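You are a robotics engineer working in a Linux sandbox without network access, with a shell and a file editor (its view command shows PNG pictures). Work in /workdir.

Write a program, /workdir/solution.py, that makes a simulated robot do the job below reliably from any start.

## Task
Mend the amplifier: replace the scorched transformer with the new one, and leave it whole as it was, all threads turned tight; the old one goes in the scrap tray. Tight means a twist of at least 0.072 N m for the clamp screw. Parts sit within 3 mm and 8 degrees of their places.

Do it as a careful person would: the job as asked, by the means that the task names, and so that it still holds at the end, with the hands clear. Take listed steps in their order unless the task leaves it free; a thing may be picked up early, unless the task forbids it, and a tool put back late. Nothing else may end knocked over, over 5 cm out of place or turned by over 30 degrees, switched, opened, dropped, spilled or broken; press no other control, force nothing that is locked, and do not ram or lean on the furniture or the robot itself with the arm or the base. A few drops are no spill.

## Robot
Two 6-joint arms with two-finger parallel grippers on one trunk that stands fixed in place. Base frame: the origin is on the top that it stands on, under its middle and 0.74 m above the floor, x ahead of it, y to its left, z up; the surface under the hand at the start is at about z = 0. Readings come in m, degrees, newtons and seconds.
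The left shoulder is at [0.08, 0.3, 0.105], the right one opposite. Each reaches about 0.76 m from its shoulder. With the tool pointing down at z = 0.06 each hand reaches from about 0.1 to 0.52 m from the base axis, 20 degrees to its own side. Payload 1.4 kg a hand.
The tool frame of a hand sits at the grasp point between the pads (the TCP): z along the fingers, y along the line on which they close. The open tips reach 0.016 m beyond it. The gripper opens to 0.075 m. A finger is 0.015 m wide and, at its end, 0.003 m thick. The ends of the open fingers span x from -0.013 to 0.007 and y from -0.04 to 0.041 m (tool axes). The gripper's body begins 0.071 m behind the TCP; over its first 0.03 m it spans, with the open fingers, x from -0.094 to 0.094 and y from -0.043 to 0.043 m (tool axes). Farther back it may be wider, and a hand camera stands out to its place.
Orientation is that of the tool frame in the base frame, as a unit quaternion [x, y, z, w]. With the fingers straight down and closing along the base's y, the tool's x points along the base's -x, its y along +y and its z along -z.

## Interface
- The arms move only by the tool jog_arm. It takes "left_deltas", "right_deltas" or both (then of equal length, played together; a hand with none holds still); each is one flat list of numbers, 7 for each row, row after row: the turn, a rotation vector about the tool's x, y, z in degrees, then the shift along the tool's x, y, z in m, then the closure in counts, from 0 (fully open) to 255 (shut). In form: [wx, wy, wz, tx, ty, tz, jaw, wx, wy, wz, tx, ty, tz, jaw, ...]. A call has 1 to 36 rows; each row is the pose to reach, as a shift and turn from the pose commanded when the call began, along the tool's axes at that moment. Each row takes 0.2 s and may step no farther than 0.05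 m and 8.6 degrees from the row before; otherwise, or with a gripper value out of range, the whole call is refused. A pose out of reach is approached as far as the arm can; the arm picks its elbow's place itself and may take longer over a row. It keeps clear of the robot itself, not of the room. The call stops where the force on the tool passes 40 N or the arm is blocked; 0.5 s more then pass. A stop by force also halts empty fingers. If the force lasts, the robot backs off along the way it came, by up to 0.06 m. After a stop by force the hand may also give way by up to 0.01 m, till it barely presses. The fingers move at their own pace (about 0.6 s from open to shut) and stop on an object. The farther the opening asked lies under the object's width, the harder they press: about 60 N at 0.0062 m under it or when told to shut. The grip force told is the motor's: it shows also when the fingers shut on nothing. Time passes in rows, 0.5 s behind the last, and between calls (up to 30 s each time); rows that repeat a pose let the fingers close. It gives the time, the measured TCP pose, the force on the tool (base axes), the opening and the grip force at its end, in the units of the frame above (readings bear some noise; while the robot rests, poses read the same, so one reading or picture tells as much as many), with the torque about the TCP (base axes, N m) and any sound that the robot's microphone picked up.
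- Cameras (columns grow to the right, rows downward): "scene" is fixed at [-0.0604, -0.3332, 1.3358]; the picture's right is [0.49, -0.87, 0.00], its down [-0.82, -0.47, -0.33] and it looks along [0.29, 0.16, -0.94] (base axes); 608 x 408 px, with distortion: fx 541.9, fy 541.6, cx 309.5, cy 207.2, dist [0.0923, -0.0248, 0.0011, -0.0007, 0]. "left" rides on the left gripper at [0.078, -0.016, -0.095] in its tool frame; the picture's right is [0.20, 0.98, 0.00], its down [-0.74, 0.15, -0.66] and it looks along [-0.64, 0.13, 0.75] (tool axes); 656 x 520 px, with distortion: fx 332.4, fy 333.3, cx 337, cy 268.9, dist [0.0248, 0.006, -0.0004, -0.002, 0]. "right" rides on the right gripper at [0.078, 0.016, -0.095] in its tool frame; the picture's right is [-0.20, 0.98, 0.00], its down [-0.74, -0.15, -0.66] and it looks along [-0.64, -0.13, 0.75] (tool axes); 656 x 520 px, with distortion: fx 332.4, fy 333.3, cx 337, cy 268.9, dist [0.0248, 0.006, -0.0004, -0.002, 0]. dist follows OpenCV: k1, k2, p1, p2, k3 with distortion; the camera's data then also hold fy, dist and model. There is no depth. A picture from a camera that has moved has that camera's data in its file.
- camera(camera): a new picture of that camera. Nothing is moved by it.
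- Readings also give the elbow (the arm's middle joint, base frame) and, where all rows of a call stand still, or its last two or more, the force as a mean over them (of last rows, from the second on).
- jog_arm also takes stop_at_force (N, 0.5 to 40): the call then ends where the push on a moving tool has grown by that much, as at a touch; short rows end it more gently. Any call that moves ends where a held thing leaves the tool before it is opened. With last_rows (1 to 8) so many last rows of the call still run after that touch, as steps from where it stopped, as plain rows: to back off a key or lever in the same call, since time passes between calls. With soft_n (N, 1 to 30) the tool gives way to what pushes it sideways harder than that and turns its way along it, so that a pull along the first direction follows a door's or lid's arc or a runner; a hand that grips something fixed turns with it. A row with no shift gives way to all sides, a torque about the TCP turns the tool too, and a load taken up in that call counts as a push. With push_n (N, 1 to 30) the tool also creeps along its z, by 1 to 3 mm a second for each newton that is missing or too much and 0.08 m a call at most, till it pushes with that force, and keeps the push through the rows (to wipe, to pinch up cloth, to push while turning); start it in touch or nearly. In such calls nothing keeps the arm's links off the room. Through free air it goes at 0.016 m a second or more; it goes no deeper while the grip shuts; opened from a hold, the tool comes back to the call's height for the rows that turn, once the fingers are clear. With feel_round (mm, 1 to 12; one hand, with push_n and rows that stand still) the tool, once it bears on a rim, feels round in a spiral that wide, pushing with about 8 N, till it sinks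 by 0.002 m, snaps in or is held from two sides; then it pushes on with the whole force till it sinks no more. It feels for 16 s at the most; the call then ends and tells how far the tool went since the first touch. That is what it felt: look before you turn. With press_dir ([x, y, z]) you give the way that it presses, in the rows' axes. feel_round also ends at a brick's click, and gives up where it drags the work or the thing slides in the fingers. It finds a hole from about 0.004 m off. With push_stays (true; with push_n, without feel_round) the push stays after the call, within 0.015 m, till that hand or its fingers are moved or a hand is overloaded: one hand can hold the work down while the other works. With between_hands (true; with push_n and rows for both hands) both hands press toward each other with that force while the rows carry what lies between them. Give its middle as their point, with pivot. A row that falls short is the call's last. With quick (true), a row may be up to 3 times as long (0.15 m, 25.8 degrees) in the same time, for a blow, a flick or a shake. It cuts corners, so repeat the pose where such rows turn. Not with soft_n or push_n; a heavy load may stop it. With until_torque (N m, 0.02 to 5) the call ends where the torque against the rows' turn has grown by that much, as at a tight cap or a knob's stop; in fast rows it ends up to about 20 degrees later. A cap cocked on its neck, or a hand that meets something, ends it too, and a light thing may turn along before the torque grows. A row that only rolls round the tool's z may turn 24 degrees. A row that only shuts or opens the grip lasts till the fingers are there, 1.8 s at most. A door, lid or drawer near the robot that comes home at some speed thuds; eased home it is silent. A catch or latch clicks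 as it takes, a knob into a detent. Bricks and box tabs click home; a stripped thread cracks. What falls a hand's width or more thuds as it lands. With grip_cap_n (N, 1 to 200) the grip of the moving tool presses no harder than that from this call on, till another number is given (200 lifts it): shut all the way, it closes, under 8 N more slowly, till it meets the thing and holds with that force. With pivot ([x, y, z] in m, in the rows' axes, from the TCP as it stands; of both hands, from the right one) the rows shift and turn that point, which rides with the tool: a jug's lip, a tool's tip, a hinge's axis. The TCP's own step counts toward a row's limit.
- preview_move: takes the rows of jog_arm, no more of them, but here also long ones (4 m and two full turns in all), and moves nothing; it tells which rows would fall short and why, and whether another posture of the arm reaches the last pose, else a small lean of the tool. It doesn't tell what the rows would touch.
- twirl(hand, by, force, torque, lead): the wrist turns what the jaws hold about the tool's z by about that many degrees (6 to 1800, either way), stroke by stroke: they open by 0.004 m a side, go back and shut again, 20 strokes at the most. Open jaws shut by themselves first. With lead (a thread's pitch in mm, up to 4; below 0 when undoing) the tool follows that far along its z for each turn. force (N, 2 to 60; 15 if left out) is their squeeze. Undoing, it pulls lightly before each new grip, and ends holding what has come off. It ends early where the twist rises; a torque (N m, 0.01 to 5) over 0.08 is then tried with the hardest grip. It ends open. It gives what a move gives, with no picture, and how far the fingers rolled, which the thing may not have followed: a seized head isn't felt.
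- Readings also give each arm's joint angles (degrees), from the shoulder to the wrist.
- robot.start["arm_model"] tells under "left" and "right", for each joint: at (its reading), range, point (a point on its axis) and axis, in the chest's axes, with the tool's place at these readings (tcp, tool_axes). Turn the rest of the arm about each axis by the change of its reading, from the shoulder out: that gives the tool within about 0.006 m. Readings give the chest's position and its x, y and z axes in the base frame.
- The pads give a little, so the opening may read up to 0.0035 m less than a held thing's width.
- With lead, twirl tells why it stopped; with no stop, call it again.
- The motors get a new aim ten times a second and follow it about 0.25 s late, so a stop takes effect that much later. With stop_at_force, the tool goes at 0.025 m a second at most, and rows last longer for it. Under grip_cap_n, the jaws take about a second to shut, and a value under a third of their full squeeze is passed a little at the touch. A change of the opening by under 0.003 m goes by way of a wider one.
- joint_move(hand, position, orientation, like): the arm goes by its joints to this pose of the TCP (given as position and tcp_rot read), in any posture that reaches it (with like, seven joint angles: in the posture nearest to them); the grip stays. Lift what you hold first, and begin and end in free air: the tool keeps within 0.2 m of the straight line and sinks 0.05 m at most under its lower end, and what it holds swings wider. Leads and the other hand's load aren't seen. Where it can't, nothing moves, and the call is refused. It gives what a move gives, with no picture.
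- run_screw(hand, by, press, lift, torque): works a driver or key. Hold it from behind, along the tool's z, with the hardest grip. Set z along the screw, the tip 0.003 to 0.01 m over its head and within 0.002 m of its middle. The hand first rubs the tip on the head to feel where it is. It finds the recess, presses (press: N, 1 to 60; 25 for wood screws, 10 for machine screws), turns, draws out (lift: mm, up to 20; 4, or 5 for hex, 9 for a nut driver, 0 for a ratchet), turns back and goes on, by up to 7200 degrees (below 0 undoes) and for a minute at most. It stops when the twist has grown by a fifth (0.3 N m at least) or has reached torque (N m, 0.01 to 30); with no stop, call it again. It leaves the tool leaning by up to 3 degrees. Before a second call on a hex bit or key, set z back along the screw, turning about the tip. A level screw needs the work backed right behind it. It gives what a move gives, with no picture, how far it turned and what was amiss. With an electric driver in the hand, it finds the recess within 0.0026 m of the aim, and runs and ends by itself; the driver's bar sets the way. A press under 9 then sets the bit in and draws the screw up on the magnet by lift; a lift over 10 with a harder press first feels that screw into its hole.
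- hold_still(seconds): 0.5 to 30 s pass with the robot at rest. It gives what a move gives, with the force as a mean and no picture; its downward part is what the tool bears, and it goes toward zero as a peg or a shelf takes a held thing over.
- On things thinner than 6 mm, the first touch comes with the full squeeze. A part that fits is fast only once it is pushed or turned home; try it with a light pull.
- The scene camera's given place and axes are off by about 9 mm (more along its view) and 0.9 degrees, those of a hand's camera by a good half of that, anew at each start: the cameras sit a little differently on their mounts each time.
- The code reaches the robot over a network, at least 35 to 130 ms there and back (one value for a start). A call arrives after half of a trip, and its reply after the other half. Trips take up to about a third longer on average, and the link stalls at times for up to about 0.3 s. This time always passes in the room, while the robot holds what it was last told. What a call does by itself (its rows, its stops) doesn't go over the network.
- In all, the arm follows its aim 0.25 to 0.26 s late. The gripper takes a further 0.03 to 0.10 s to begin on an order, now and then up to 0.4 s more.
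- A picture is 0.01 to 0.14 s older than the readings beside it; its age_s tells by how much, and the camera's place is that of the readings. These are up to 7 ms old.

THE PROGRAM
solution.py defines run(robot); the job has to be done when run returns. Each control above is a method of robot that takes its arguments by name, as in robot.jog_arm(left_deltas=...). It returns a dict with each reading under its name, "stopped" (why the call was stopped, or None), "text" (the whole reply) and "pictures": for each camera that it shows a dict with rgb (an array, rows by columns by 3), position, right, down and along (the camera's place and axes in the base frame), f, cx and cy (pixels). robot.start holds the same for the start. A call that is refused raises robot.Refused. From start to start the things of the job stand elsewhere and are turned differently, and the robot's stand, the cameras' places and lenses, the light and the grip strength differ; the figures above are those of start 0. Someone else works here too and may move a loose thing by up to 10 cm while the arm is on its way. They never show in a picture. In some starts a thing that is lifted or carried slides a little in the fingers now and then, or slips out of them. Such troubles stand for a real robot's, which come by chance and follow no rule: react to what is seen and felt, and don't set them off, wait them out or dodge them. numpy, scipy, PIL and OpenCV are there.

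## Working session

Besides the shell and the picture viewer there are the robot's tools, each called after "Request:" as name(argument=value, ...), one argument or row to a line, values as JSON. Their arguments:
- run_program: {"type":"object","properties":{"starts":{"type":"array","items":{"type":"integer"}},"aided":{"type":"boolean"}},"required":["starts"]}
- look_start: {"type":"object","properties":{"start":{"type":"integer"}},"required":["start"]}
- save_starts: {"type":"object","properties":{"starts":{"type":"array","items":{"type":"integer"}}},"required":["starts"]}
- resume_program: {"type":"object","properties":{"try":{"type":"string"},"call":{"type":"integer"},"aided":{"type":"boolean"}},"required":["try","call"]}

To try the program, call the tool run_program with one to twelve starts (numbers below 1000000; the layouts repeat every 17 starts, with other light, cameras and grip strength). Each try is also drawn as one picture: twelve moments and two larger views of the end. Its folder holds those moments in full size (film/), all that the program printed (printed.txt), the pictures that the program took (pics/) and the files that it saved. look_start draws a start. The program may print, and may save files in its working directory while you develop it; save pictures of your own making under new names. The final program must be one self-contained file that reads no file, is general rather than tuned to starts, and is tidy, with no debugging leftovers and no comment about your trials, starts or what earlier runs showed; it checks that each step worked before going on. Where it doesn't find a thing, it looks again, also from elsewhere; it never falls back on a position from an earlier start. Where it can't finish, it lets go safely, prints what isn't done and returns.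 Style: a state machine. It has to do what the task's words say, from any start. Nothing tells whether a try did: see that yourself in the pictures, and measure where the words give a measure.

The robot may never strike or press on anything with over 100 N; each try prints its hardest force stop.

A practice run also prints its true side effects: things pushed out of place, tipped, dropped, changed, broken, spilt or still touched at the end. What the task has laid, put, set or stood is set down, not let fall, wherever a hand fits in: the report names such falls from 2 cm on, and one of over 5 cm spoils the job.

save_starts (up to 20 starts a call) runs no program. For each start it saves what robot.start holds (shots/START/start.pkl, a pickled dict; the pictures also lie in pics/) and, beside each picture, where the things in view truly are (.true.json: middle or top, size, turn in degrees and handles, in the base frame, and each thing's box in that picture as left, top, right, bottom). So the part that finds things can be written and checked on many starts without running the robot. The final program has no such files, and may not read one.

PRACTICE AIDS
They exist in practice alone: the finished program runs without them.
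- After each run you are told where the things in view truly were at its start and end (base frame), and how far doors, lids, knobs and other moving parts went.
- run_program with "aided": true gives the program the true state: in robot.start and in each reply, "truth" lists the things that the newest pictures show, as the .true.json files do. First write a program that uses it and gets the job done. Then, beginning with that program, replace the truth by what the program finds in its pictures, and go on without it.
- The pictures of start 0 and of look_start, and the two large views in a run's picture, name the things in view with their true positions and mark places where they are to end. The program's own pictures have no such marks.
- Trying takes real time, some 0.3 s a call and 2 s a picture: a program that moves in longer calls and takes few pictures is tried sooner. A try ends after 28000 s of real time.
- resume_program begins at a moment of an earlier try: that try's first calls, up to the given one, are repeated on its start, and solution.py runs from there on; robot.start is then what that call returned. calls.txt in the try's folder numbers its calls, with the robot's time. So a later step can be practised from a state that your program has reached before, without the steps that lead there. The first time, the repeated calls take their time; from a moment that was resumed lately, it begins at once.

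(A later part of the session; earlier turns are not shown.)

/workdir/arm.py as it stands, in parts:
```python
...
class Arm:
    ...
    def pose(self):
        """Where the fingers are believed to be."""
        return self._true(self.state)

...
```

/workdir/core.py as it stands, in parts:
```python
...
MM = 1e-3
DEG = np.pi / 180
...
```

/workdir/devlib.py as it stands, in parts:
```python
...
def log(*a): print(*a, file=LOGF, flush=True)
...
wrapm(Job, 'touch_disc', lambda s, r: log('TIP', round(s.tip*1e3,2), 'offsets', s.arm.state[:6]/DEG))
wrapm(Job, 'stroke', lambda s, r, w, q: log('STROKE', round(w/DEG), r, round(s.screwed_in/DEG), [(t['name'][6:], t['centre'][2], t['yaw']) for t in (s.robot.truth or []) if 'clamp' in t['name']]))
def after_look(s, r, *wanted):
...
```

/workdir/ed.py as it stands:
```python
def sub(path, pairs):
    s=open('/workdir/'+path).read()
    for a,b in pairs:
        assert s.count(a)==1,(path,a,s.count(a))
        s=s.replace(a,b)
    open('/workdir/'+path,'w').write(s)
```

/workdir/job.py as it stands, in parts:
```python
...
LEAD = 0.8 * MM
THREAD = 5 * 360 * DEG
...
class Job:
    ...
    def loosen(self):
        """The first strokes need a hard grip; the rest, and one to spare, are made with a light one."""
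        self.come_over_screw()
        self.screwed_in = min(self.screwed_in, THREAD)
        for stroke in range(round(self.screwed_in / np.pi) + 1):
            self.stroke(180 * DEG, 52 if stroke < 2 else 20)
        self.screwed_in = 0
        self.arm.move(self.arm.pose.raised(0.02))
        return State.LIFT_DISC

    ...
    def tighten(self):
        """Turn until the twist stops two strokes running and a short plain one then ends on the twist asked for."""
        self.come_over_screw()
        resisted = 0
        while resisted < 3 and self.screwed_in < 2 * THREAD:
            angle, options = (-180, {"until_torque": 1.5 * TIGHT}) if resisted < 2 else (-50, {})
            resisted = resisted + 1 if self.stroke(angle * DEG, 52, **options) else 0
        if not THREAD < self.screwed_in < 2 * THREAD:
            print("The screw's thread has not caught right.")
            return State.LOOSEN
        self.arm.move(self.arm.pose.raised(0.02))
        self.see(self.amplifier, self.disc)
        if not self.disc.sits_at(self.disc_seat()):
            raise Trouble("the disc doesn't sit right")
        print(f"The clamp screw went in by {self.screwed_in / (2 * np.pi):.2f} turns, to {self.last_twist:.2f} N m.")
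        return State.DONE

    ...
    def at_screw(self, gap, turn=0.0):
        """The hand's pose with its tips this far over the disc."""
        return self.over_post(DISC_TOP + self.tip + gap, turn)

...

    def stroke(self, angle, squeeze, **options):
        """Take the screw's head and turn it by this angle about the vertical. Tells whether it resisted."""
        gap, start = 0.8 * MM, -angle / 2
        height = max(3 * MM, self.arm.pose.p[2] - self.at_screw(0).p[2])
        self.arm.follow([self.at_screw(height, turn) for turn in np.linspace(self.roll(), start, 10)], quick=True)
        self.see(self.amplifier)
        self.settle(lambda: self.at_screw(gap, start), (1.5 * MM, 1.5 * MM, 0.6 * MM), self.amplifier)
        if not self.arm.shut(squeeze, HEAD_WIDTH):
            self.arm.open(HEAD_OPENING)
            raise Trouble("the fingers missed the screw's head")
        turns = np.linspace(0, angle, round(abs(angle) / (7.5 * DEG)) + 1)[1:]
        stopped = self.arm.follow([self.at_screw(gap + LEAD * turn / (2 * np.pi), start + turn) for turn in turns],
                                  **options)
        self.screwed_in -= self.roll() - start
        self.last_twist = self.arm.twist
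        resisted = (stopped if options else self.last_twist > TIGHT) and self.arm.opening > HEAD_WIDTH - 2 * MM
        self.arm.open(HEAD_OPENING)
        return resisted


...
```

Request:
run_program(
  starts=[102,103,104,105,106,107,108,109,110,111,112,113],
)

```text
start 102: the program ran to its end; ended at 504 s after 338 calls; force stops 0; side effects: none; picture: runs/041_start102/film.png
truly, at the start (base frame, m): amplifier chassis middle [0.282, -0.186, 0.031], turned -115.0 degrees; new transformer middle [0.473, -0.357, 0.022], turned 156.0 degrees; clamp disc middle [0.289, -0.151, 0.053], turned -115.0 degrees; scorched transformer middle [0.285, -0.159, 0.037], turned -115.0 degrees; scrap top [0.337, 0.085, 0.004], turned -82.0 degrees; yellow test lead middle [0.37, 0.27, 0.003]; red test lead middle [0.369, 0.38, 0.003]; spares board middle [0.37, -0.46, 0.011], turned -90.0 degrees; leaflet middle [0.63, -0.195, 0.133], turned -90.0 degrees; cross screwdriver middle [0.37, -0.522, 0.024], turned 0.0 degrees; scrap tray middle [0.337, 0.085, 0.015], turned -82.0 degrees; yellow polishing cloth middle [0.569, 0.56, 0.017], its own corners [[0.551, 0.566, 0.001], [0.525, 0.49, 0.001], [0.629, 0.551, 0.001], [0.66, 0.613, 0.001]], 22% lying open; blue test lead middle [0.369, -0.66, 0.003]; drive drum middle [0.08, -0.495, 0.013], turned -86.0 degrees
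truly, at the end (base frame, m): amplifier chassis middle [0.282, -0.186, 0.031], turned -115.0 degrees; new transformer middle [0.285, -0.159, 0.037], turned -115.0 degrees; clamp disc middle [0.289, -0.151, 0.053], turned -116.0 degrees; clamp screw middle [0.29, -0.151, 0.052], turned -58.0 degrees; scorched transformer middle [0.311, 0.086, 0.019], turned -111.0 degrees; scrap top [0.337, 0.085, 0.004], turned -82.0 degrees; red test lead middle [0.369, 0.38, 0.003]; yellow test lead middle [0.37, 0.27, 0.003]; spares board middle [0.37, -0.46, 0.011], turned -90.0 degrees; cross screwdriver middle [0.37, -0.522, 0.024], turned 0.0 degrees; yellow polishing cloth middle [0.569, 0.56, 0.017], its own corners [[0.551, 0.566, 0.001], [0.525, 0.49, 0.001], [0.629, 0.551, 0.001], [0.66, 0.613, 0.001]], 22% lying open; drive drum middle [0.08, -0.495, 0.013], turned -86.0 degrees; leaflet middle [0.63, -0.195, 0.133], turned -90.0 degrees; scrap tray middle [0.337, 0.085, 0.015], turned -82.0 degrees; blue plug middle [0.246, -0.633, 0.007], turned -90.0 degrees; blue test lead middle [0.369, -0.66, 0.003]
The clamp screw went in by 5.28 turns, to 0.15 N m.
The amplifier is mended.

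start 103: the program ran to its end; ended at 461 s after 320 calls; force stops 0; side effects: none; picture: runs/041_start103/film.png
truly, at the start (base frame, m): amplifier chassis middle [0.283, -0.12, 0.031], turned -86.0 degrees; new transformer middle [0.366, -0.371, 0.024], turned -11.0 degrees; clamp disc middle [0.272, -0.086, 0.053], turned -86.0 degrees; scorched transformer middle [0.273, -0.095, 0.037], turned -86.0 degrees; yellow test lead middle [0.32, 0.32, 0.003]; spares board middle [0.32, -0.387, 0.011], turned -90.0 degrees; red test lead middle [0.319, 0.43, 0.003]; cross screwdriver middle [0.32, -0.449, 0.024], turned 0.0 degrees; yellow plug middle [0.196, 0.293, 0.007], turned -90.0 degrees; scrap tray middle [0.293, 0.129, 0.015], turned -91.0 degrees; leaflet middle [0.58, -0.145, 0.133], turned -90.0 degrees; yellow plug middle [0.196, 0.347, 0.007], turned -90.0 degrees; red plug middle [0.206, 0.403, 0.007], turned -90.0 degrees; red plug middle [0.206, 0.457, 0.007], turned -90.0 degrees; blue test lead middle [0.319, -0.61, 0.003]; yellow polishing cloth middle [0.519, 0.61, 0.017], its own corners [[0.501, 0.616, 0.001], [0.475, 0.54, 0.001], [0.579, 0.601, 0.001], [0.61, 0.663, 0.001]], 22% lying open
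truly, at the end (base frame, m): amplifier chassis middle [0.283, -0.12, 0.031], turned -86.0 degrees; new transformer middle [0.273, -0.095, 0.037], turned -87.0 degrees; clamp disc middle [0.273, -0.085, 0.053], turned -88.0 degrees; scorched transformer middle [0.33, 0.129, 0.019], turned -106.0 degrees; red test lead middle [0.319, 0.43, 0.003]; spares board middle [0.32, -0.387, 0.011], turned -90.0 degrees; yellow test lead middle [0.32, 0.32, 0.003]; red plug middle [0.206, 0.403, 0.007], turned -90.0 degrees; red plug middle [0.206, 0.457, 0.007], turned -90.0 degrees; cross screwdriver middle [0.32, -0.449, 0.024], turned 0.0 degrees; yellow plug middle [0.196, 0.347, 0.007], turned -90.0 degrees; yellow plug middle [0.196, 0.293, 0.007], turned -90.0 degrees; yellow polishing cloth middle [0.519, 0.61, 0.017], its own corners [[0.501, 0.616, 0.001], [0.475, 0.54, 0.001], [0.579, 0.601, 0.001], [0.61, 0.663, 0.001]], 22% lying open; leaflet middle [0.58, -0.145, 0.133], turned -90.0 degrees; scrap tray middle [0.293, 0.13, 0.015], turned -91.0 degrees; blue test lead middle [0.319, -0.61, 0.003]
The clamp screw went in by 5.29 turns, to 0.19 N m.
The amplifier is mended.

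start 104: the program ran to its end; ended at 476 s after 308 calls; force stops 0; side effects: none; picture: runs/041_start104/film.png
truly, at the start (base frame, m): amplifier chassis middle [0.286, -0.178, 0.031], turned -110.0 degrees; new transformer middle [0.383, -0.405, 0.024], turned 23.0 degrees; clamp disc middle [0.291, -0.143, 0.053], turned -110.0 degrees; scorched transformer middle [0.288, -0.152, 0.037], turned -110.0 degrees; yellow test lead middle [0.37, 0.27, 0.003]; red test lead middle [0.369, 0.38, 0.003]; yellow plug middle [0.246, 0.297, 0.007], turned -90.0 degrees; red plug middle [0.256, 0.353, 0.007], turned -90.0 degrees; spares board middle [0.344, -0.461, 0.011], turned -85.0 degrees; scrap tray middle [0.369, 0.107, 0.015], turned -116.0 degrees; leaflet middle [0.623, -0.167, 0.133], turned -92.0 degrees; cross screwdriver middle [0.35, -0.523, 0.024], turned 5.0 degrees; yellow polishing cloth middle [0.569, 0.56, 0.017], its own corners [[0.551, 0.566, 0.001], [0.525, 0.49, 0.001], [0.629, 0.551, 0.001], [0.66, 0.613, 0.001]], 22% lying open; blue test lead middle [0.369, -0.66, 0.003]; drive drum middle [0.08, -0.495, 0.013], turned -86.0 degrees
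truly, at the end (base frame, m): amplifier chassis middle [0.286, -0.178, 0.031], turned -110.0 degrees; new transformer middle [0.288, -0.152, 0.037], turned -110.0 degrees; clamp disc middle [0.291, -0.143, 0.053], turned -111.0 degrees; clamp screw middle [0.291, -0.143, 0.052], turned -14.0 degrees; scorched transformer middle [0.352, 0.121, 0.019], turned -113.0 degrees; red test lead middle [0.369, 0.38, 0.003]; red plug middle [0.256, 0.353, 0.007], turned -90.0 degrees; yellow plug middle [0.246, 0.297, 0.007], turned -90.0 degrees; yellow test lead middle [0.37, 0.27, 0.003]; spares board middle [0.344, -0.461, 0.011], turned -85.0 degrees; cross screwdriver middle [0.35, -0.523, 0.024], turned 5.0 degrees; yellow polishing cloth middle [0.569, 0.56, 0.017], its own corners [[0.551, 0.566, 0.001], [0.525, 0.49, 0.001], [0.629, 0.551, 0.001], [0.66, 0.613, 0.001]], 22% lying open; drive drum middle [0.08, -0.495, 0.013], turned -86.0 degrees; scrap tray middle [0.369, 0.107, 0.015], turned -116.0 degrees; leaflet middle [0.623, -0.167, 0.133], turned -92.0 degrees; blue test lead middle [0.369, -0.66, 0.003]
The clamp screw went in by 5.24 turns, to 0.21 N m.
The amplifier is mended.

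start 105: the program ran to its end; ended at 480 s after 324 calls; force stops 0; side effects: none; picture: runs/041_start105/film.png
truly, at the start (base frame, m): amplifier chassis middle [0.358, -0.105, 0.031], turned -92.0 degrees; new transformer middle [0.37, -0.339, 0.02], turned 38.0 degrees; clamp disc middle [0.351, -0.07, 0.053], turned -92.0 degrees; scorched transformer middle [0.351, -0.08, 0.037], turned -92.0 degrees; scrap top [0.277, 0.143, 0.004], turned -88.0 degrees; yellow test lead middle [0.32, 0.32, 0.003]; red test lead middle [0.319, 0.43, 0.003]; spares board middle [0.295, -0.45, 0.011], turned -92.0 degrees; yellow plug middle [0.196, 0.293, 0.007], turned -90.0 degrees; scrap tray middle [0.277, 0.143, 0.015], turned -88.0 degrees; cross screwdriver middle [0.293, -0.512, 0.024], turned -2.0 degrees; leaflet middle [0.579, -0.099, 0.133], turned -94.0 degrees; red plug middle [0.206, 0.457, 0.007], turned -90.0 degrees; blue test lead middle [0.319, -0.61, 0.003]; yellow polishing cloth middle [0.519, 0.61, 0.017], its own corners [[0.501, 0.616, 0.001], [0.475, 0.54, 0.001], [0.579, 0.601, 0.001], [0.61, 0.663, 0.001]], 22% lying open; blue plug middle [0.196, -0.583, 0.007], turned -90.0 degrees
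truly, at the end (base frame, m): amplifier chassis middle [0.358, -0.105, 0.031], turned -92.0 degrees; new transformer middle [0.352, -0.08, 0.037], turned -92.0 degrees; clamp disc middle [0.351, -0.071, 0.053], turned -99.0 degrees; scorched transformer middle [0.313, 0.135, 0.019], turned -102.0 degrees; scrap top [0.277, 0.143, 0.004], turned -88.0 degrees; red test lead middle [0.319, 0.43, 0.003]; yellow test lead middle [0.32, 0.32, 0.003]; yellow plug middle [0.196, 0.347, 0.007], turned -90.0 degrees; spares board middle [0.295, -0.45, 0.011], turned -92.0 degrees; yellow plug middle [0.196, 0.293, 0.007], turned -90.0 degrees; cross screwdriver middle [0.293, -0.512, 0.024], turned -2.0 degrees; yellow polishing cloth middle [0.519, 0.61, 0.017], its own corners [[0.501, 0.616, 0.001], [0.475, 0.54, 0.001], [0.579, 0.601, 0.001], [0.61, 0.663, 0.001]], 22% lying open; scrap tray middle [0.277, 0.143, 0.015], turned -88.0 degrees; drive drum middle [0.03, -0.445, 0.013], turned -86.0 degrees; leaflet middle [0.579, -0.099, 0.133], turned -94.0 degrees; blue test lead middle [0.319, -0.61, 0.003]
The clamp screw went in by 5.28 turns, to 0.19 N m.
The amplifier is mended.

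start 106: the program ran to its end; ended at 469 s after 314 calls; force stops 0; side effects: none; picture: runs/041_start106/film.png
truly, at the start (base frame, m): amplifier chassis middle [0.268, -0.073, 0.031], turned -43.0 degrees; new transformer middle [0.412, -0.305, 0.024], turned 11.0 degrees; clamp disc middle [0.237, -0.055, 0.053], turned -43.0 degrees; scorched transformer middle [0.244, -0.061, 0.037], turned -43.0 degrees; scrap top [0.365, 0.206, 0.004], turned -99.0 degrees; spares board middle [0.371, -0.352, 0.011], turned -95.0 degrees; yellow test lead middle [0.37, 0.37, 0.003]; scrap tray middle [0.365, 0.206, 0.015], turned -99.0 degrees; cross screwdriver middle [0.366, -0.414, 0.024], turned -5.0 degrees; yellow plug middle [0.246, 0.343, 0.007], turned -90.0 degrees; yellow plug middle [0.246, 0.397, 0.007], turned -90.0 degrees; red test lead middle [0.369, 0.48, 0.003]; red plug middle [0.256, 0.453, 0.007], turned -90.0 degrees; red plug middle [0.256, 0.507, 0.007], turned -90.0 degrees; blue test lead middle [0.369, -0.56, 0.003]; blue plug middle [0.246, -0.533, 0.007], turned -90.0 degrees
truly, at the end (base frame, m): amplifier chassis middle [0.268, -0.073, 0.031], turned -43.0 degrees; new transformer middle [0.244, -0.061, 0.037], turned -43.0 degrees; clamp disc middle [0.238, -0.055, 0.053], turned -45.0 degrees; scorched transformer middle [0.325, 0.193, 0.019], turned -106.0 degrees; scrap top [0.365, 0.206, 0.004], turned -99.0 degrees; yellow test lead middle [0.37, 0.37, 0.003]; red test lead middle [0.369, 0.48, 0.003]; yellow plug middle [0.246, 0.397, 0.007], turned -90.0 degrees; red plug middle [0.256, 0.453, 0.007], turned -90.0 degrees; spares board middle [0.371, -0.352, 0.011], turned -95.0 degrees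; yellow plug middle [0.246, 0.343, 0.007], turned -90.0 degrees; cross screwdriver middle [0.366, -0.414, 0.024], turned -5.0 degrees; red plug middle [0.256, 0.507, 0.007], turned -90.0 degrees; scrap tray middle [0.365, 0.206, 0.015], turned -99.0 degrees; blue plug middle [0.246, -0.533, 0.007], turned -90.0 degrees; drive drum middle [0.08, -0.395, 0.013], turned -86.0 degrees
The clamp screw went in by 5.28 turns, to 0.16 N m.
The amplifier is mended.

start 107: the program ran to its end; ended at 478 s after 324 calls; force stops 0; side effects: none; picture: runs/041_start107/film.png
truly, at the start (base frame, m): amplifier chassis middle [0.25, -0.175, 0.031], turned -91.0 degrees; new transformer middle [0.394, -0.34, 0.024], turned 91.0 degrees; clamp disc middle [0.243, -0.14, 0.053], turned -91.0 degrees; scorched transformer middle [0.242, -0.149, 0.037], turned -91.0 degrees; scrap top [0.381, 0.079, 0.004], turned -69.0 degrees; yellow test lead middle [0.37, 0.27, 0.003]; red test lead middle [0.369, 0.38, 0.003]; yellow plug middle [0.246, 0.297, 0.007], turned -90.0 degrees; spares board middle [0.368, -0.442, 0.011], turned -87.0 degrees; red plug middle [0.256, 0.353, 0.007], turned -90.0 degrees; cross screwdriver middle [0.372, -0.504, 0.024], turned 3.0 degrees; leaflet middle [0.63, -0.195, 0.133], turned -90.0 degrees; scrap tray middle [0.381, 0.079, 0.015], turned -69.0 degrees; yellow polishing cloth middle [0.569, 0.56, 0.017], its own corners [[0.551, 0.566, 0.001], [0.525, 0.49, 0.001], [0.629, 0.551, 0.001], [0.66, 0.613, 0.001]], 22% lying open; blue test lead middle [0.369, -0.66, 0.003]; drive drum middle [0.08, -0.495, 0.013], turned -86.0 degrees
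truly, at the end (base frame, m): amplifier chassis middle [0.25, -0.175, 0.031], turned -91.0 degrees; new transformer middle [0.242, -0.149, 0.037], turned -92.0 degrees; clamp disc middle [0.243, -0.14, 0.053], turned -92.0 degrees; scorched transformer middle [0.411, 0.084, 0.019], turned -116.0 degrees; scrap top [0.381, 0.079, 0.004], turned -69.0 degrees; red test lead middle [0.369, 0.38, 0.003]; red plug middle [0.256, 0.353, 0.007], turned -90.0 degrees; spares board middle [0.368, -0.442, 0.011], turned -87.0 degrees; yellow plug middle [0.246, 0.297, 0.007], turned -90.0 degrees; yellow test lead middle [0.37, 0.27, 0.003]; cross screwdriver middle [0.372, -0.504, 0.024], turned 3.0 degrees; yellow polishing cloth middle [0.569, 0.56, 0.017], its own corners [[0.551, 0.566, 0.001], [0.525, 0.49, 0.001], [0.629, 0.551, 0.001], [0.66, 0.613, 0.001]], 22% lying open; drive drum middle [0.08, -0.495, 0.013], turned -86.0 degrees; leaflet middle [0.63, -0.195, 0.133], turned -90.0 degrees; scrap tray middle [0.381, 0.079, 0.015], turned -69.0 degrees; blue test lead middle [0.369, -0.66, 0.003]
The clamp screw went in by 5.26 turns, to 0.12 N m.
The amplifier is mended.

start 108: the program ran to its end; ended at 479 s after 304 calls; force stops 0; side effects: none; picture: runs/041_start108/film.png
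truly, at the start (base frame, m): amplifier chassis middle [0.296, -0.241, 0.031], turned -81.0 degrees; new transformer middle [0.331, -0.515, 0.024], turned -41.0 degrees; clamp disc middle [0.283, -0.208, 0.053], turned -81.0 degrees; scorched transformer middle [0.284, -0.217, 0.037], turned -81.0 degrees; scrap top [0.284, 0.028, 0.004], turned -85.0 degrees; leaflet middle [0.53, -0.245, 0.133], turned -90.0 degrees; red test lead middle [0.269, 0.33, 0.003]; yellow test lead middle [0.27, 0.22, 0.003]; yellow polishing cloth middle [0.469, 0.51, 0.017], its own corners [[0.451, 0.516, 0.001], [0.425, 0.44, 0.001], [0.529, 0.501, 0.001], [0.56, 0.563, 0.001]], 22% lying open; spares board middle [0.274, -0.529, 0.011], turned -93.0 degrees; scrap tray middle [0.284, 0.028, 0.015], turned -85.0 degrees; cross screwdriver middle [0.271, -0.591, 0.024], turned -3.0 degrees; blue test lead middle [0.269, -0.71, 0.003]
truly, at the end (base frame, m): amplifier chassis middle [0.296, -0.241, 0.031], turned -81.0 degrees; new transformer middle [0.284, -0.218, 0.037], turned -82.0 degrees; clamp disc middle [0.283, -0.209, 0.053], turned -84.0 degrees; clamp screw middle [0.283, -0.208, 0.052], turned 29.0 degrees; scorched transformer middle [0.318, 0.023, 0.019], turned -110.0 degrees; scrap top [0.284, 0.028, 0.004], turned -85.0 degrees; red test lead middle [0.269, 0.33, 0.003]; yellow polishing cloth middle [0.469, 0.51, 0.017], its own corners [[0.451, 0.516, 0.001], [0.425, 0.44, 0.001], [0.529, 0.501, 0.001], [0.56, 0.563, 0.001]], 22% lying open; leaflet middle [0.53, -0.245, 0.133], turned -90.0 degrees; yellow test lead middle [0.27, 0.22, 0.003]; spares board middle [0.274, -0.529, 0.011], turned -93.0 degrees; cross screwdriver middle [0.271, -0.591, 0.024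], turned -3.0 degrees; scrap tray middle [0.284, 0.028, 0.015], turned -85.0 degrees; grey cloth tray middle [0.475, 0.74, 0.015], turned -90.0 degrees; blue test lead middle [0.269, -0.71, 0.003]; drive drum middle [-0.02, -0.545, 0.013], turned -86.0 degrees
The clamp screw went in by 5.27 turns, to 0.23 N m.
The amplifier is mended.

start 109: the program ran to its end; ended at 466 s after 332 calls; force stops 0; side effects: none; picture: runs/041_start109/film.png
truly, at the start (base frame, m): amplifier chassis middle [0.252, -0.139, 0.031], turned -107.0 degrees; new transformer middle [0.293, -0.393, 0.024], turned -172.0 degrees; clamp disc middle [0.255, -0.103, 0.053], turned -107.0 degrees; scorched transformer middle [0.252, -0.112, 0.037], turned -107.0 degrees; yellow test lead middle [0.32, 0.32, 0.003]; red test lead middle [0.319, 0.43, 0.003]; spares board middle [0.297, -0.413, 0.011], turned -87.0 degrees; scrap tray middle [0.303, 0.143, 0.015], turned -67.0 degrees; yellow plug middle [0.196, 0.293, 0.007], turned -90.0 degrees; yellow plug middle [0.196, 0.347, 0.007], turned -90.0 degrees; cross screwdriver middle [0.3, -0.475, 0.024], turned 3.0 degrees; leaflet middle [0.575, -0.098, 0.133], turned -93.0 degrees; blue test lead middle [0.319, -0.61, 0.003]; yellow polishing cloth middle [0.519, 0.61, 0.017], its own corners [[0.501, 0.616, 0.001], [0.475, 0.54, 0.001], [0.579, 0.601, 0.001], [0.61, 0.663, 0.001]], 22% lying open; blue plug middle [0.196, -0.637, 0.007], turned -90.0 degrees; drive drum middle [0.03, -0.445, 0.013], turned -86.0 degrees
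truly, at the end (base frame, m): amplifier chassis middle [0.252, -0.139, 0.031], turned -107.0 degrees; new transformer middle [0.253, -0.112, 0.037], turned -107.0 degrees; clamp disc middle [0.255, -0.103, 0.053], turned -108.0 degrees; scorched transformer middle [0.323, 0.145, 0.019], turned -106.0 degrees; red test lead middle [0.319, 0.43, 0.003]; yellow test lead middle [0.32, 0.32, 0.003]; spares board middle [0.297, -0.413, 0.011], turned -87.0 degrees; yellow plug middle [0.196, 0.347, 0.007], turned -90.0 degrees; cross screwdriver middle [0.3, -0.475, 0.024], turned 3.0 degrees; yellow plug middle [0.196, 0.293, 0.007], turned -90.0 degrees; yellow polishing cloth middle [0.519, 0.61, 0.017], its own corners [[0.501, 0.616, 0.001], [0.475, 0.54, 0.001], [0.579, 0.601, 0.001], [0.61, 0.663, 0.001]], 22% lying open; scrap tray middle [0.303, 0.143, 0.015], turned -67.0 degrees; drive drum middle [0.03, -0.445, 0.013], turned -86.0 degrees; blue test lead middle [0.319, -0.61, 0.003]; leaflet middle [0.575, -0.098, 0.133], turned -93.0 degrees; blue plug middle [0.196, -0.637, 0.007], turned -90.0 degrees
The clamp screw went in by 5.29 turns, to 0.13 N m.
The amplifier is mended.

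start 110: the program ran to its end; ended at 462 s after 306 calls; force stops 0; side effects: none; picture: runs/041_start110/film.png
truly, at the start (base frame, m): amplifier chassis middle [0.283, -0.192, 0.031], turned -74.0 degrees; new transformer middle [0.466, -0.236, 0.015], turned 68.0 degrees; clamp disc middle [0.266, -0.16, 0.053], turned -74.0 degrees; scorched transformer middle [0.269, -0.17, 0.037], turned -74.0 degrees; scrap top [0.35, 0.09, 0.004], turned -107.0 degrees; yellow test lead middle [0.37, 0.27, 0.003]; red test lead middle [0.369, 0.38, 0.003]; yellow plug middle [0.246, 0.297, 0.007], turned -90.0 degrees; red plug middle [0.256, 0.353, 0.007], turned -90.0 degrees; yellow plug middle [0.246, 0.243, 0.007], turned -90.0 degrees; spares board middle [0.373, -0.46, 0.011], turned -88.0 degrees; red plug middle [0.256, 0.407, 0.007], turned -90.0 degrees; scrap tray middle [0.35, 0.09, 0.015], turned -107.0 degrees; cross screwdriver middle [0.375, -0.522, 0.024], turned 2.0 degrees; leaflet middle [0.637, -0.193, 0.133], turned -91.0 degrees; yellow polishing cloth middle [0.569, 0.56, 0.017], its own corners [[0.551, 0.566, 0.001], [0.525, 0.49, 0.001], [0.629, 0.551, 0.001], [0.66, 0.613, 0.001]], 22% lying open
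truly, at the end (base frame, m): amplifier chassis middle [0.284, -0.192, 0.031], turned -74.0 degrees; new transformer middle [0.269, -0.17, 0.037], turned -74.0 degrees; clamp disc middle [0.266, -0.161, 0.053], turned -75.0 degrees; scorched transformer middle [0.329, 0.102, 0.019], turned -111.0 degrees; red test lead middle [0.369, 0.38, 0.003]; red plug middle [0.256, 0.407, 0.007], turned -90.0 degrees; red plug middle [0.256, 0.353, 0.007], turned -90.0 degrees; yellow plug middle [0.246, 0.297, 0.007], turned -90.0 degrees; yellow test lead middle [0.37, 0.27, 0.003]; spares board middle [0.373, -0.46, 0.011], turned -88.0 degrees; yellow plug middle [0.246, 0.243, 0.007], turned -90.0 degrees; cross screwdriver middle [0.375, -0.522, 0.024], turned 2.0 degrees; yellow polishing cloth middle [0.569, 0.56, 0.017], its own corners [[0.551, 0.566, 0.001], [0.525, 0.49, 0.001], [0.629, 0.551, 0.001], [0.66, 0.613, 0.001]], 22% lying open; leaflet middle [0.637, -0.193, 0.133], turned -91.0 degrees; drive drum middle [0.08, -0.495, 0.013], turned -86.0 degrees; scrap tray middle [0.35, 0.09, 0.015], turned -107.0 degrees
The clamp screw went in by 5.24 turns, to 0.26 N m.
The amplifier is mended.

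start 111: the program ran to its end; ended at 493 s after 360 calls; force stops 0; side effects: none; picture: runs/041_start111/film.png
truly, at the start (base frame, m): amplifier chassis middle [0.377, -0.118, 0.031], turned -89.0 degrees; new transformer middle [0.216, -0.119, 0.015], turned 8.0 degrees; clamp disc middle [0.368, -0.083, 0.053], turned -89.0 degrees; scorched transformer middle [0.369, -0.093, 0.037], turned -89.0 degrees; yellow test lead middle [0.32, 0.32, 0.003]; spares board middle [0.301, -0.398, 0.011], turned -99.0 degrees; red test lead middle [0.319, 0.43, 0.003]; scrap tray middle [0.299, 0.14, 0.015], turned -71.0 degrees; cross screwdriver middle [0.291, -0.459, 0.024], turned -9.0 degrees; yellow plug middle [0.196, 0.293, 0.007], turned -90.0 degrees; leaflet middle [0.589, -0.164, 0.133], turned -89.0 degrees; yellow plug middle [0.196, 0.347, 0.007], turned -90.0 degrees; red plug middle [0.206, 0.403, 0.007], turned -90.0 degrees; red plug middle [0.206, 0.457, 0.007], turned -90.0 degrees; blue test lead middle [0.319, -0.61, 0.003]; yellow polishing cloth middle [0.519, 0.61, 0.017], its own corners [[0.501, 0.616, 0.001], [0.475, 0.54, 0.001], [0.579, 0.601, 0.001], [0.61, 0.663, 0.001]], 22% lying open
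truly, at the end (base frame, m): amplifier chassis middle [0.377, -0.118, 0.031], turned -89.0 degrees; new transformer middle [0.369, -0.092, 0.037], turned -89.0 degrees; clamp disc middle [0.368, -0.083, 0.053], turned -90.0 degrees; scorched transformer middle [0.264, 0.133, 0.019], turned -104.0 degrees; red test lead middle [0.319, 0.43, 0.003]; spares board middle [0.301, -0.398, 0.011], turned -99.0 degrees; yellow test lead middle [0.32, 0.32, 0.003]; red plug middle [0.206, 0.403, 0.007], turned -90.0 degrees; red plug middle [0.206, 0.457, 0.007], turned -90.0 degrees; cross screwdriver middle [0.291, -0.459, 0.024], turned -9.0 degrees; yellow plug middle [0.196, 0.347, 0.007], turned -90.0 degrees; yellow plug middle [0.196, 0.293, 0.007], turned -90.0 degrees; yellow polishing cloth middle [0.519, 0.61, 0.017], its own corners [[0.501, 0.616, 0.001], [0.475, 0.54, 0.001], [0.579, 0.601, 0.001], [0.61, 0.663, 0.001]], 22% lying open; leaflet middle [0.589, -0.164, 0.133], turned -89.0 degrees; scrap tray middle [0.299, 0.14, 0.015], turned -71.0 degrees; blue test lead middle [0.319, -0.61, 0.003]
The clamp screw went in by 5.26 turns, to 0.16 N m.
The amplifier is mended.

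start 112: the program ran to its end; ended at 456 s after 318 calls; force stops 0; side effects: none; picture: runs/041_start112/film.png
truly, at the start (base frame, m): amplifier chassis middle [0.23, -0.16, 0.031], turned -84.0 degrees; new transformer middle [0.47, -0.356, 0.024], turned 45.0 degrees; clamp disc middle [0.219, -0.126, 0.053], turned -84.0 degrees; scorched transformer middle [0.22, -0.136, 0.037], turned -84.0 degrees; yellow test lead middle [0.37, 0.27, 0.003]; red test lead middle [0.369, 0.38, 0.003]; yellow plug middle [0.246, 0.297, 0.007], turned -90.0 degrees; spares board middle [0.358, -0.434, 0.011], turned -96.0 degrees; red plug middle [0.256, 0.353, 0.007], turned -90.0 degrees; yellow plug middle [0.246, 0.243, 0.007], turned -90.0 degrees; red plug middle [0.256, 0.407, 0.007], turned -90.0 degrees; cross screwdriver middle [0.351, -0.496, 0.024], turned -6.0 degrees; scrap tray middle [0.34, 0.096, 0.015], turned -104.0 degrees; leaflet middle [0.639, -0.164, 0.133], turned -91.0 degrees; yellow polishing cloth middle [0.569, 0.56, 0.017], its own corners [[0.551, 0.566, 0.001], [0.525, 0.49, 0.001], [0.629, 0.551, 0.001], [0.66, 0.613, 0.001]], 22% lying open; blue test lead middle [0.369, -0.66, 0.003]
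truly, at the end (base frame, m): amplifier chassis middle [0.231, -0.16, 0.031], turned -84.0 degrees; new transformer middle [0.221, -0.136, 0.037], turned -84.0 degrees; clamp disc middle [0.219, -0.126, 0.053], turned -84.0 degrees; scorched transformer middle [0.319, 0.108, 0.019], turned -111.0 degrees; red test lead middle [0.369, 0.38, 0.003]; red plug middle [0.256, 0.407, 0.007], turned -90.0 degrees; red plug middle [0.256, 0.353, 0.007], turned -90.0 degrees; spares board middle [0.358, -0.434, 0.011], turned -96.0 degrees; yellow plug middle [0.246, 0.297, 0.007], turned -90.0 degrees; yellow test lead middle [0.37, 0.27, 0.003]; cross screwdriver middle [0.351, -0.496, 0.024], turned -6.0 degrees; yellow plug middle [0.246, 0.243, 0.007], turned -90.0 degrees; yellow polishing cloth middle [0.569, 0.56, 0.017], its own corners [[0.551, 0.566, 0.001], [0.525, 0.49, 0.001], [0.629, 0.551, 0.001], [0.66, 0.613, 0.001]], 22% lying open; drive drum middle [0.08, -0.495, 0.013], turned -86.0 degrees; leaflet middle [0.639, -0.164, 0.133], turned -91.0 degrees; folded blue t-shirt middle [0.239, 0.738, 0.029], turned -89.0 degrees
The clamp screw went in by 5.26 turns, to 0.18 N m.
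The amplifier is mended.

start 113: the program ran to its end; ended at 476 s after 314 calls; force stops 0; side effects: none; picture: runs/041_start113/film.png
truly, at the start (base frame, m): amplifier chassis middle [0.287, -0.157, 0.031], turned -86.0 degrees; new transformer middle [0.381, -0.412, 0.024], turned 41.0 degrees; clamp disc middle [0.276, -0.122, 0.053], turned -86.0 degrees; scorched transformer middle [0.277, -0.132, 0.037], turned -86.0 degrees; scrap top [0.377, 0.147, 0.004], turned -97.0 degrees; yellow test lead middle [0.32, 0.32, 0.003]; leaflet middle [0.558, -0.181, 0.133], turned -90.0 degrees; scrap tray middle [0.377, 0.147, 0.015], turned -97.0 degrees; red test lead middle [0.319, 0.43, 0.003]; spares board middle [0.298, -0.424, 0.011], turned -94.0 degrees; yellow plug middle [0.196, 0.293, 0.007], turned -90.0 degrees; cross screwdriver middle [0.293, -0.486, 0.024], turned -4.0 degrees; blue test lead middle [0.319, -0.61, 0.003]; yellow polishing cloth middle [0.519, 0.61, 0.017], its own corners [[0.501, 0.616, 0.001], [0.475, 0.54, 0.001], [0.579, 0.601, 0.001], [0.61, 0.663, 0.001]], 22% lying open; blue plug middle [0.196, -0.637, 0.007], turned -90.0 degrees; drive drum middle [0.03, -0.445, 0.013], turned -86.0 degrees
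truly, at the end (base frame, m): amplifier chassis middle [0.287, -0.157, 0.031], turned -86.0 degrees; new transformer middle [0.278, -0.132, 0.037], turned -86.0 degrees; clamp disc middle [0.277, -0.123, 0.053], turned -95.0 degrees; scorched transformer middle [0.351, 0.142, 0.019], turned -110.0 degrees; scrap top [0.377, 0.147, 0.004], turned -97.0 degrees; red test lead middle [0.319, 0.43, 0.003]; yellow test lead middle [0.32, 0.32, 0.003]; spares board middle [0.298, -0.424, 0.011], turned -94.0 degrees; cross screwdriver middle [0.293, -0.486, 0.024], turned -4.0 degrees; yellow plug middle [0.196, 0.293, 0.007], turned -90.0 degrees; leaflet middle [0.558, -0.181, 0.133], turned -90.0 degrees; yellow polishing cloth middle [0.519, 0.61, 0.017], its own corners [[0.501, 0.616, 0.001], [0.475, 0.54, 0.001], [0.579, 0.601, 0.001], [0.61, 0.663, 0.001]], 22% lying open; scrap tray middle [0.377, 0.147, 0.015], turned -97.0 degrees; blue test lead middle [0.319, -0.61, 0.003]; drive drum middle [0.03, -0.445, 0.013], turned -86.0 degrees; blue plug middle [0.196, -0.637, 0.007], turned -90.0 degrees
The clamp screw went in by 5.23 turns, to 0.21 N m.
The amplifier is mended.
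```

```bash
cd /workdir && python - <<'E'
from ed import sub
sub('job.py',[
('''            self.stroke(180 * DEG, 52 if stroke < 2 else 20)
''','''            self.stroke(180 * DEG, 52 if stroke < 2 else 20, stroke * np.pi)
'''),
('''self.stroke(angle * DEG, 52, **options) else 0''','''self.stroke(angle * DEG, 52, THREAD - self.screwed_in, **options) else 0'''),
('''    def stroke(self, angle, squeeze, **options):
        """Take the screw's head and turn it by this angle about the vertical. Tells whether it resisted."""
        gap, start = 0.8 * MM, -angle / 2
        height = max(3 * MM, self.arm.pose.p[2] - self.at_screw(0).p[2])
''','''    def stroke(self, angle, squeeze, backed_out, **options):
        """Take the screw's head and turn it by this angle about the vertical. Tells whether it resisted.

        The farther the screw is backed out, the farther the fingertips can stay off the disc.
        """
        gap, start = 0.8 * MM + LEAD * np.clip(backed_out / (2 * np.pi), 0, 2), -angle / 2
        height = max(gap + 2.2 * MM, self.arm.pose.p[2] - self.at_screw(0).p[2])
''')])
sub('devlib.py',[("lambda s, r, w, q: log('STROKE'","lambda s, r, w, *q: log('STROKE'")])
E
echo > exp.py; sh mk; python -c "import solution"; awk 'length>120{print FILENAME": "FNR}' job.py
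```

```text
(no output)
```

Request:
run_program(
  starts=[113,105,45,42,108,47],
  aided=true,
)

```text
start 113: the program ran to its end; ended at 493 s after 323 calls; force stops 0; side effects: none; picture: runs/042_start113/film.png
truly, at the start (base frame, m): amplifier chassis middle [0.287, -0.157, 0.031], turned -86.0 degrees; new transformer middle [0.381, -0.412, 0.024], turned 41.0 degrees; clamp disc middle [0.276, -0.122, 0.053], turned -86.0 degrees; scorched transformer middle [0.277, -0.132, 0.037], turned -86.0 degrees; scrap top [0.377, 0.147, 0.004], turned -97.0 degrees; yellow test lead middle [0.32, 0.32, 0.003]; leaflet middle [0.558, -0.181, 0.133], turned -90.0 degrees; scrap tray middle [0.377, 0.147, 0.015], turned -97.0 degrees; red test lead middle [0.319, 0.43, 0.003]; spares board middle [0.298, -0.424, 0.011], turned -94.0 degrees; yellow plug middle [0.196, 0.293, 0.007], turned -90.0 degrees; cross screwdriver middle [0.293, -0.486, 0.024], turned -4.0 degrees; blue test lead middle [0.319, -0.61, 0.003]; yellow polishing cloth middle [0.519, 0.61, 0.017], its own corners [[0.501, 0.616, 0.001], [0.475, 0.54, 0.001], [0.579, 0.601, 0.001], [0.61, 0.663, 0.001]], 22% lying open; blue plug middle [0.196, -0.637, 0.007], turned -90.0 degrees; drive drum middle [0.03, -0.445, 0.013], turned -86.0 degrees
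truly, at the end (base frame, m): amplifier chassis middle [0.287, -0.157, 0.031], turned -86.0 degrees; new transformer middle [0.278, -0.132, 0.037], turned -86.0 degrees; clamp disc middle [0.277, -0.122, 0.053], turned -86.0 degrees; scorched transformer middle [0.351, 0.14, 0.019], turned -110.0 degrees; scrap top [0.377, 0.147, 0.004], turned -97.0 degrees; red test lead middle [0.319, 0.43, 0.003]; yellow test lead middle [0.32, 0.32, 0.003]; spares board middle [0.298, -0.424, 0.011], turned -94.0 degrees; cross screwdriver middle [0.293, -0.486, 0.024], turned -4.0 degrees; yellow plug middle [0.196, 0.293, 0.007], turned -90.0 degrees; leaflet middle [0.558, -0.181, 0.133], turned -90.0 degrees; yellow polishing cloth middle [0.519, 0.61, 0.017], its own corners [[0.501, 0.616, 0.001], [0.475, 0.54, 0.001], [0.579, 0.601, 0.001], [0.61, 0.663, 0.001]], 22% lying open; scrap tray middle [0.377, 0.147, 0.015], turned -97.0 degrees; blue test lead middle [0.319, -0.61, 0.003]; drive drum middle [0.03, -0.445, 0.013], turned -86.0 degrees; blue plug middle [0.196, -0.637, 0.007], turned -90.0 degrees
The clamp screw went in by 5.25 turns, to 0.16 N m.
The amplifier is mended.

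start 105: the program ran to its end; ended at 469 s after 327 calls; force stops 0; side effects: none; picture: runs/042_start105/film.png
truly, at the start (base frame, m): amplifier chassis middle [0.358, -0.105, 0.031], turned -92.0 degrees; new transformer middle [0.37, -0.339, 0.02], turned 38.0 degrees; clamp disc middle [0.351, -0.07, 0.053], turned -92.0 degrees; scorched transformer middle [0.351, -0.08, 0.037], turned -92.0 degrees; scrap top [0.277, 0.143, 0.004], turned -88.0 degrees; yellow test lead middle [0.32, 0.32, 0.003]; red test lead middle [0.319, 0.43, 0.003]; spares board middle [0.295, -0.45, 0.011], turned -92.0 degrees; yellow plug middle [0.196, 0.293, 0.007], turned -90.0 degrees; scrap tray middle [0.277, 0.143, 0.015], turned -88.0 degrees; cross screwdriver middle [0.293, -0.512, 0.024], turned -2.0 degrees; leaflet middle [0.579, -0.099, 0.133], turned -94.0 degrees; red plug middle [0.206, 0.457, 0.007], turned -90.0 degrees; blue test lead middle [0.319, -0.61, 0.003]; yellow polishing cloth middle [0.519, 0.61, 0.017], its own corners [[0.501, 0.616, 0.001], [0.475, 0.54, 0.001], [0.579, 0.601, 0.001], [0.61, 0.663, 0.001]], 22% lying open; blue plug middle [0.196, -0.583, 0.007], turned -90.0 degrees
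truly, at the end (base frame, m): amplifier chassis middle [0.358, -0.105, 0.031], turned -92.0 degrees; new transformer middle [0.351, -0.08, 0.037], turned -92.0 degrees; clamp disc middle [0.351, -0.07, 0.053], turned -92.0 degrees; scorched transformer middle [0.312, 0.136, 0.019], turned -102.0 degrees; scrap top [0.277, 0.143, 0.004], turned -88.0 degrees; red test lead middle [0.319, 0.43, 0.003]; yellow test lead middle [0.32, 0.32, 0.003]; yellow plug middle [0.196, 0.347, 0.007], turned -90.0 degrees; spares board middle [0.295, -0.45, 0.011], turned -92.0 degrees; yellow plug middle [0.196, 0.293, 0.007], turned -90.0 degrees; cross screwdriver middle [0.293, -0.512, 0.024], turned -2.0 degrees; yellow polishing cloth middle [0.519, 0.61, 0.017], its own corners [[0.501, 0.616, 0.001], [0.475, 0.54, 0.001], [0.579, 0.601, 0.001], [0.61, 0.663, 0.001]], 22% lying open; scrap tray middle [0.277, 0.143, 0.015], turned -88.0 degrees; drive drum middle [0.03, -0.445, 0.013], turned -86.0 degrees; leaflet middle [0.579, -0.099, 0.133], turned -94.0 degrees; blue test lead middle [0.319, -0.61, 0.003]
The clamp screw went in by 5.27 turns, to 0.19 N m.
The amplifier is mended.

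start 45: the program ran to its end; ended at 483 s after 317 calls; force stops 0; side effects: none; picture: runs/042_start45/film.png
truly, at the start (base frame, m): amplifier chassis middle [0.287, -0.157, 0.031], turned -86.0 degrees; new transformer middle [0.381, -0.412, 0.024], turned 41.0 degrees; clamp disc middle [0.276, -0.122, 0.053], turned -86.0 degrees; scorched transformer middle [0.277, -0.132, 0.037], turned -86.0 degrees; scrap top [0.377, 0.147, 0.004], turned -97.0 degrees; yellow test lead middle [0.32, 0.32, 0.003]; leaflet middle [0.558, -0.181, 0.133], turned -90.0 degrees; scrap tray middle [0.377, 0.147, 0.015], turned -97.0 degrees; red test lead middle [0.319, 0.43, 0.003]; spares board middle [0.298, -0.424, 0.011], turned -94.0 degrees; cross screwdriver middle [0.293, -0.486, 0.024], turned -4.0 degrees; blue test lead middle [0.319, -0.61, 0.003]; yellow polishing cloth middle [0.519, 0.61, 0.017], its own corners [[0.501, 0.616, 0.001], [0.475, 0.54, 0.001], [0.579, 0.601, 0.001], [0.61, 0.663, 0.001]], 22% lying open; drive drum middle [0.03, -0.445, 0.013], turned -86.0 degrees
truly, at the end (base frame, m): amplifier chassis middle [0.287, -0.157, 0.031], turned -86.0 degrees; new transformer middle [0.278, -0.132, 0.037], turned -86.0 degrees; clamp disc middle [0.277, -0.123, 0.053], turned -86.0 degrees; scrap top [0.377, 0.147, 0.004], turned -97.0 degrees; red test lead middle [0.319, 0.43, 0.003]; yellow test lead middle [0.32, 0.32, 0.003]; spares board middle [0.298, -0.424, 0.011], turned -94.0 degrees; cross screwdriver middle [0.293, -0.486, 0.024], turned -4.0 degrees; leaflet middle [0.558, -0.181, 0.133], turned -90.0 degrees; yellow polishing cloth middle [0.519, 0.61, 0.017], its own corners [[0.501, 0.616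, 0.001], [0.475, 0.54, 0.001], [0.579, 0.601, 0.001], [0.61, 0.663, 0.001]], 22% lying open; scrap tray middle [0.377, 0.147, 0.015], turned -97.0 degrees; blue test lead middle [0.319, -0.61, 0.003]; drive drum middle [0.03, -0.445, 0.013], turned -86.0 degrees
The clamp screw went in by 5.25 turns, to 0.15 N m.
The amplifier is mended.

start 42: the program ran to its end; ended at 449 s after 310 calls; force stops 0; side effects: none; picture: runs/042_start42/film.png
truly, at the start (base frame, m): amplifier chassis middle [0.283, -0.192, 0.031], turned -74.0 degrees; new transformer middle [0.466, -0.236, 0.015], turned 68.0 degrees; clamp disc middle [0.266, -0.16, 0.053], turned -74.0 degrees; scorched transformer middle [0.269, -0.17, 0.037], turned -74.0 degrees; yellow test lead middle [0.37, 0.27, 0.003]; red test lead middle [0.369, 0.38, 0.003]; yellow plug middle [0.246, 0.297, 0.007], turned -90.0 degrees; red plug middle [0.256, 0.353, 0.007], turned -90.0 degrees; yellow plug middle [0.246, 0.243, 0.007], turned -90.0 degrees; spares board middle [0.373, -0.46, 0.011], turned -88.0 degrees; scrap tray middle [0.35, 0.09, 0.015], turned -107.0 degrees; cross screwdriver middle [0.375, -0.522, 0.024], turned 2.0 degrees; leaflet middle [0.637, -0.193, 0.133], turned -91.0 degrees; yellow polishing cloth middle [0.569, 0.56, 0.017], its own corners [[0.551, 0.566, 0.001], [0.525, 0.49, 0.001], [0.629, 0.551, 0.001], [0.66, 0.613, 0.001]], 22% lying open; blue test lead middle [0.369, -0.66, 0.003]; drive drum middle [0.08, -0.495, 0.013], turned -86.0 degrees
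truly, at the end (base frame, m): amplifier chassis middle [0.283, -0.192, 0.031], turned -74.0 degrees; new transformer middle [0.268, -0.17, 0.037], turned -74.0 degrees; clamp disc middle [0.266, -0.161, 0.053], turned -74.0 degrees; scorched transformer middle [0.371, 0.078, 0.019], turned -113.0 degrees; scrap top [0.35, 0.09, 0.004], turned -107.0 degrees; red test lead middle [0.369, 0.38, 0.003]; red plug middle [0.256, 0.353, 0.007], turned -90.0 degrees; yellow plug middle [0.246, 0.297, 0.007], turned -90.0 degrees; yellow test lead middle [0.37, 0.27, 0.003]; spares board middle [0.373, -0.46, 0.011], turned -88.0 degrees; cross screwdriver middle [0.375, -0.522, 0.024], turned 2.0 degrees; yellow polishing cloth middle [0.569, 0.56, 0.017], its own corners [[0.551, 0.566, 0.001], [0.525, 0.49, 0.001], [0.629, 0.551, 0.001], [0.66, 0.613, 0.001]], 22% lying open; leaflet middle [0.637, -0.193, 0.133], turned -91.0 degrees; drive drum middle [0.08, -0.495, 0.013], turned -86.0 degrees; scrap tray middle [0.35, 0.09, 0.015], turned -107.0 degrees; blue plug middle [0.246, -0.633, 0.007], turned -90.0 degrees
The clamp screw went in by 5.26 turns, to 0.13 N m.
The amplifier is mended.

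start 108: the program ran to its end; ended at 501 s after 322 calls; force stops 0; side effects: none; picture: runs/042_start108/film.png
truly, at the start (base frame, m): amplifier chassis middle [0.296, -0.241, 0.031], turned -81.0 degrees; new transformer middle [0.331, -0.515, 0.024], turned -41.0 degrees; clamp disc middle [0.283, -0.208, 0.053], turned -81.0 degrees; scorched transformer middle [0.284, -0.217, 0.037], turned -81.0 degrees; scrap top [0.284, 0.028, 0.004], turned -85.0 degrees; leaflet middle [0.53, -0.245, 0.133], turned -90.0 degrees; red test lead middle [0.269, 0.33, 0.003]; yellow test lead middle [0.27, 0.22, 0.003]; yellow polishing cloth middle [0.469, 0.51, 0.017], its own corners [[0.451, 0.516, 0.001], [0.425, 0.44, 0.001], [0.529, 0.501, 0.001], [0.56, 0.563, 0.001]], 22% lying open; spares board middle [0.274, -0.529, 0.011], turned -93.0 degrees; scrap tray middle [0.284, 0.028, 0.015], turned -85.0 degrees; cross screwdriver middle [0.271, -0.591, 0.024], turned -3.0 degrees; blue test lead middle [0.269, -0.71, 0.003]
truly, at the end (base frame, m): amplifier chassis middle [0.296, -0.241, 0.031], turned -81.0 degrees; new transformer middle [0.285, -0.217, 0.037], turned -82.0 degrees; clamp disc middle [0.284, -0.208, 0.053], turned -80.0 degrees; clamp screw middle [0.283, -0.208, 0.052], turned 14.0 degrees; scorched transformer middle [0.259, 0.03, 0.019], turned -110.0 degrees; red test lead middle [0.269, 0.33, 0.003]; yellow polishing cloth middle [0.469, 0.51, 0.017], its own corners [[0.451, 0.516, 0.001], [0.425, 0.44, 0.001], [0.529, 0.501, 0.001], [0.56, 0.563, 0.001]], 22% lying open; leaflet middle [0.53, -0.245, 0.133], turned -90.0 degrees; yellow test lead middle [0.27, 0.22, 0.003]; spares board middle [0.274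, -0.529, 0.011], turned -93.0 degrees; cross screwdriver middle [0.271, -0.591, 0.024], turned -3.0 degrees; scrap tray middle [0.284, 0.028, 0.015], turned -85.0 degrees; grey cloth tray middle [0.475, 0.74, 0.015], turned -90.0 degrees; blue test lead middle [0.269, -0.71, 0.003]; drive drum middle [-0.02, -0.545, 0.013], turned -86.0 degrees; blue plug middle [0.146, -0.683, 0.007], turned -90.0 degrees
The clamp screw went in by 5.26 turns, to 0.17 N m.
The amplifier is mended.

start 47: the program ran to its end; ended at 497 s after 349 calls; force stops 0; side effects: none; picture: runs/042_start47/film.png
truly, at the start (base frame, m): amplifier chassis middle [0.417, -0.204, 0.031], turned -91.0 degrees; new transformer middle [0.264, -0.288, 0.015], turned 146.0 degrees; clamp disc middle [0.41, -0.169, 0.053], turned -91.0 degrees; clamp screw middle [0.41, -0.169, 0.052], turned -91.0 degrees; scorched transformer middle [0.41, -0.178, 0.037], turned -91.0 degrees; scrap top [0.373, 0.118, 0.004], turned -72.0 degrees; yellow test lead middle [0.37, 0.27, 0.003]; red test lead middle [0.369, 0.38, 0.003]; yellow plug middle [0.246, 0.297, 0.007], turned -90.0 degrees; yellow plug middle [0.246, 0.243, 0.007], turned -90.0 degrees; scrap tray middle [0.373, 0.118, 0.015], turned -72.0 degrees; spares board middle [0.34, -0.48, 0.011], turned -93.0 degrees; leaflet middle [0.625, -0.188, 0.133], turned -89.0 degrees; cross screwdriver middle [0.337, -0.542, 0.024], turned -3.0 degrees; yellow polishing cloth middle [0.569, 0.56, 0.017], its own corners [[0.551, 0.566, 0.001], [0.525, 0.49, 0.001], [0.629, 0.551, 0.001], [0.66, 0.613, 0.001]], 22% lying open; blue test lead middle [0.369, -0.66, 0.003]
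truly, at the end (base frame, m): amplifier chassis middle [0.418, -0.204, 0.031], turned -91.0 degrees; new transformer middle [0.41, -0.178, 0.037], turned -91.0 degrees; clamp disc middle [0.41, -0.169, 0.053], turned -91.0 degrees; clamp screw middle [0.41, -0.169, 0.052], turned 15.0 degrees; scrap top [0.373, 0.118, 0.004], turned -72.0 degrees; red test lead middle [0.369, 0.38, 0.003]; yellow plug middle [0.246, 0.297, 0.007], turned -90.0 degrees; yellow test lead middle [0.37, 0.27, 0.003]; spares board middle [0.34, -0.48, 0.011], turned -93.0 degrees; yellow plug middle [0.246, 0.243, 0.007], turned -90.0 degrees; cross screwdriver middle [0.337, -0.542, 0.024], turned -3.0 degrees; yellow polishing cloth middle [0.569, 0.56, 0.017], its own corners [[0.551, 0.566, 0.001], [0.525, 0.49, 0.001], [0.629, 0.551, 0.001], [0.66, 0.613, 0.001]], 22% lying open; drive drum middle [0.08, -0.495, 0.013], turned -86.0 degrees; leaflet middle [0.625, -0.188, 0.133], turned -89.0 degrees; scrap tray middle [0.373, 0.118, 0.015], turned -72.0 degrees; blue plug middle [0.246, -0.633, 0.007], turned -90.0 degrees
The clamp screw went in by 5.27 turns, to 0.11 N m.
The amplifier is mended.
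```

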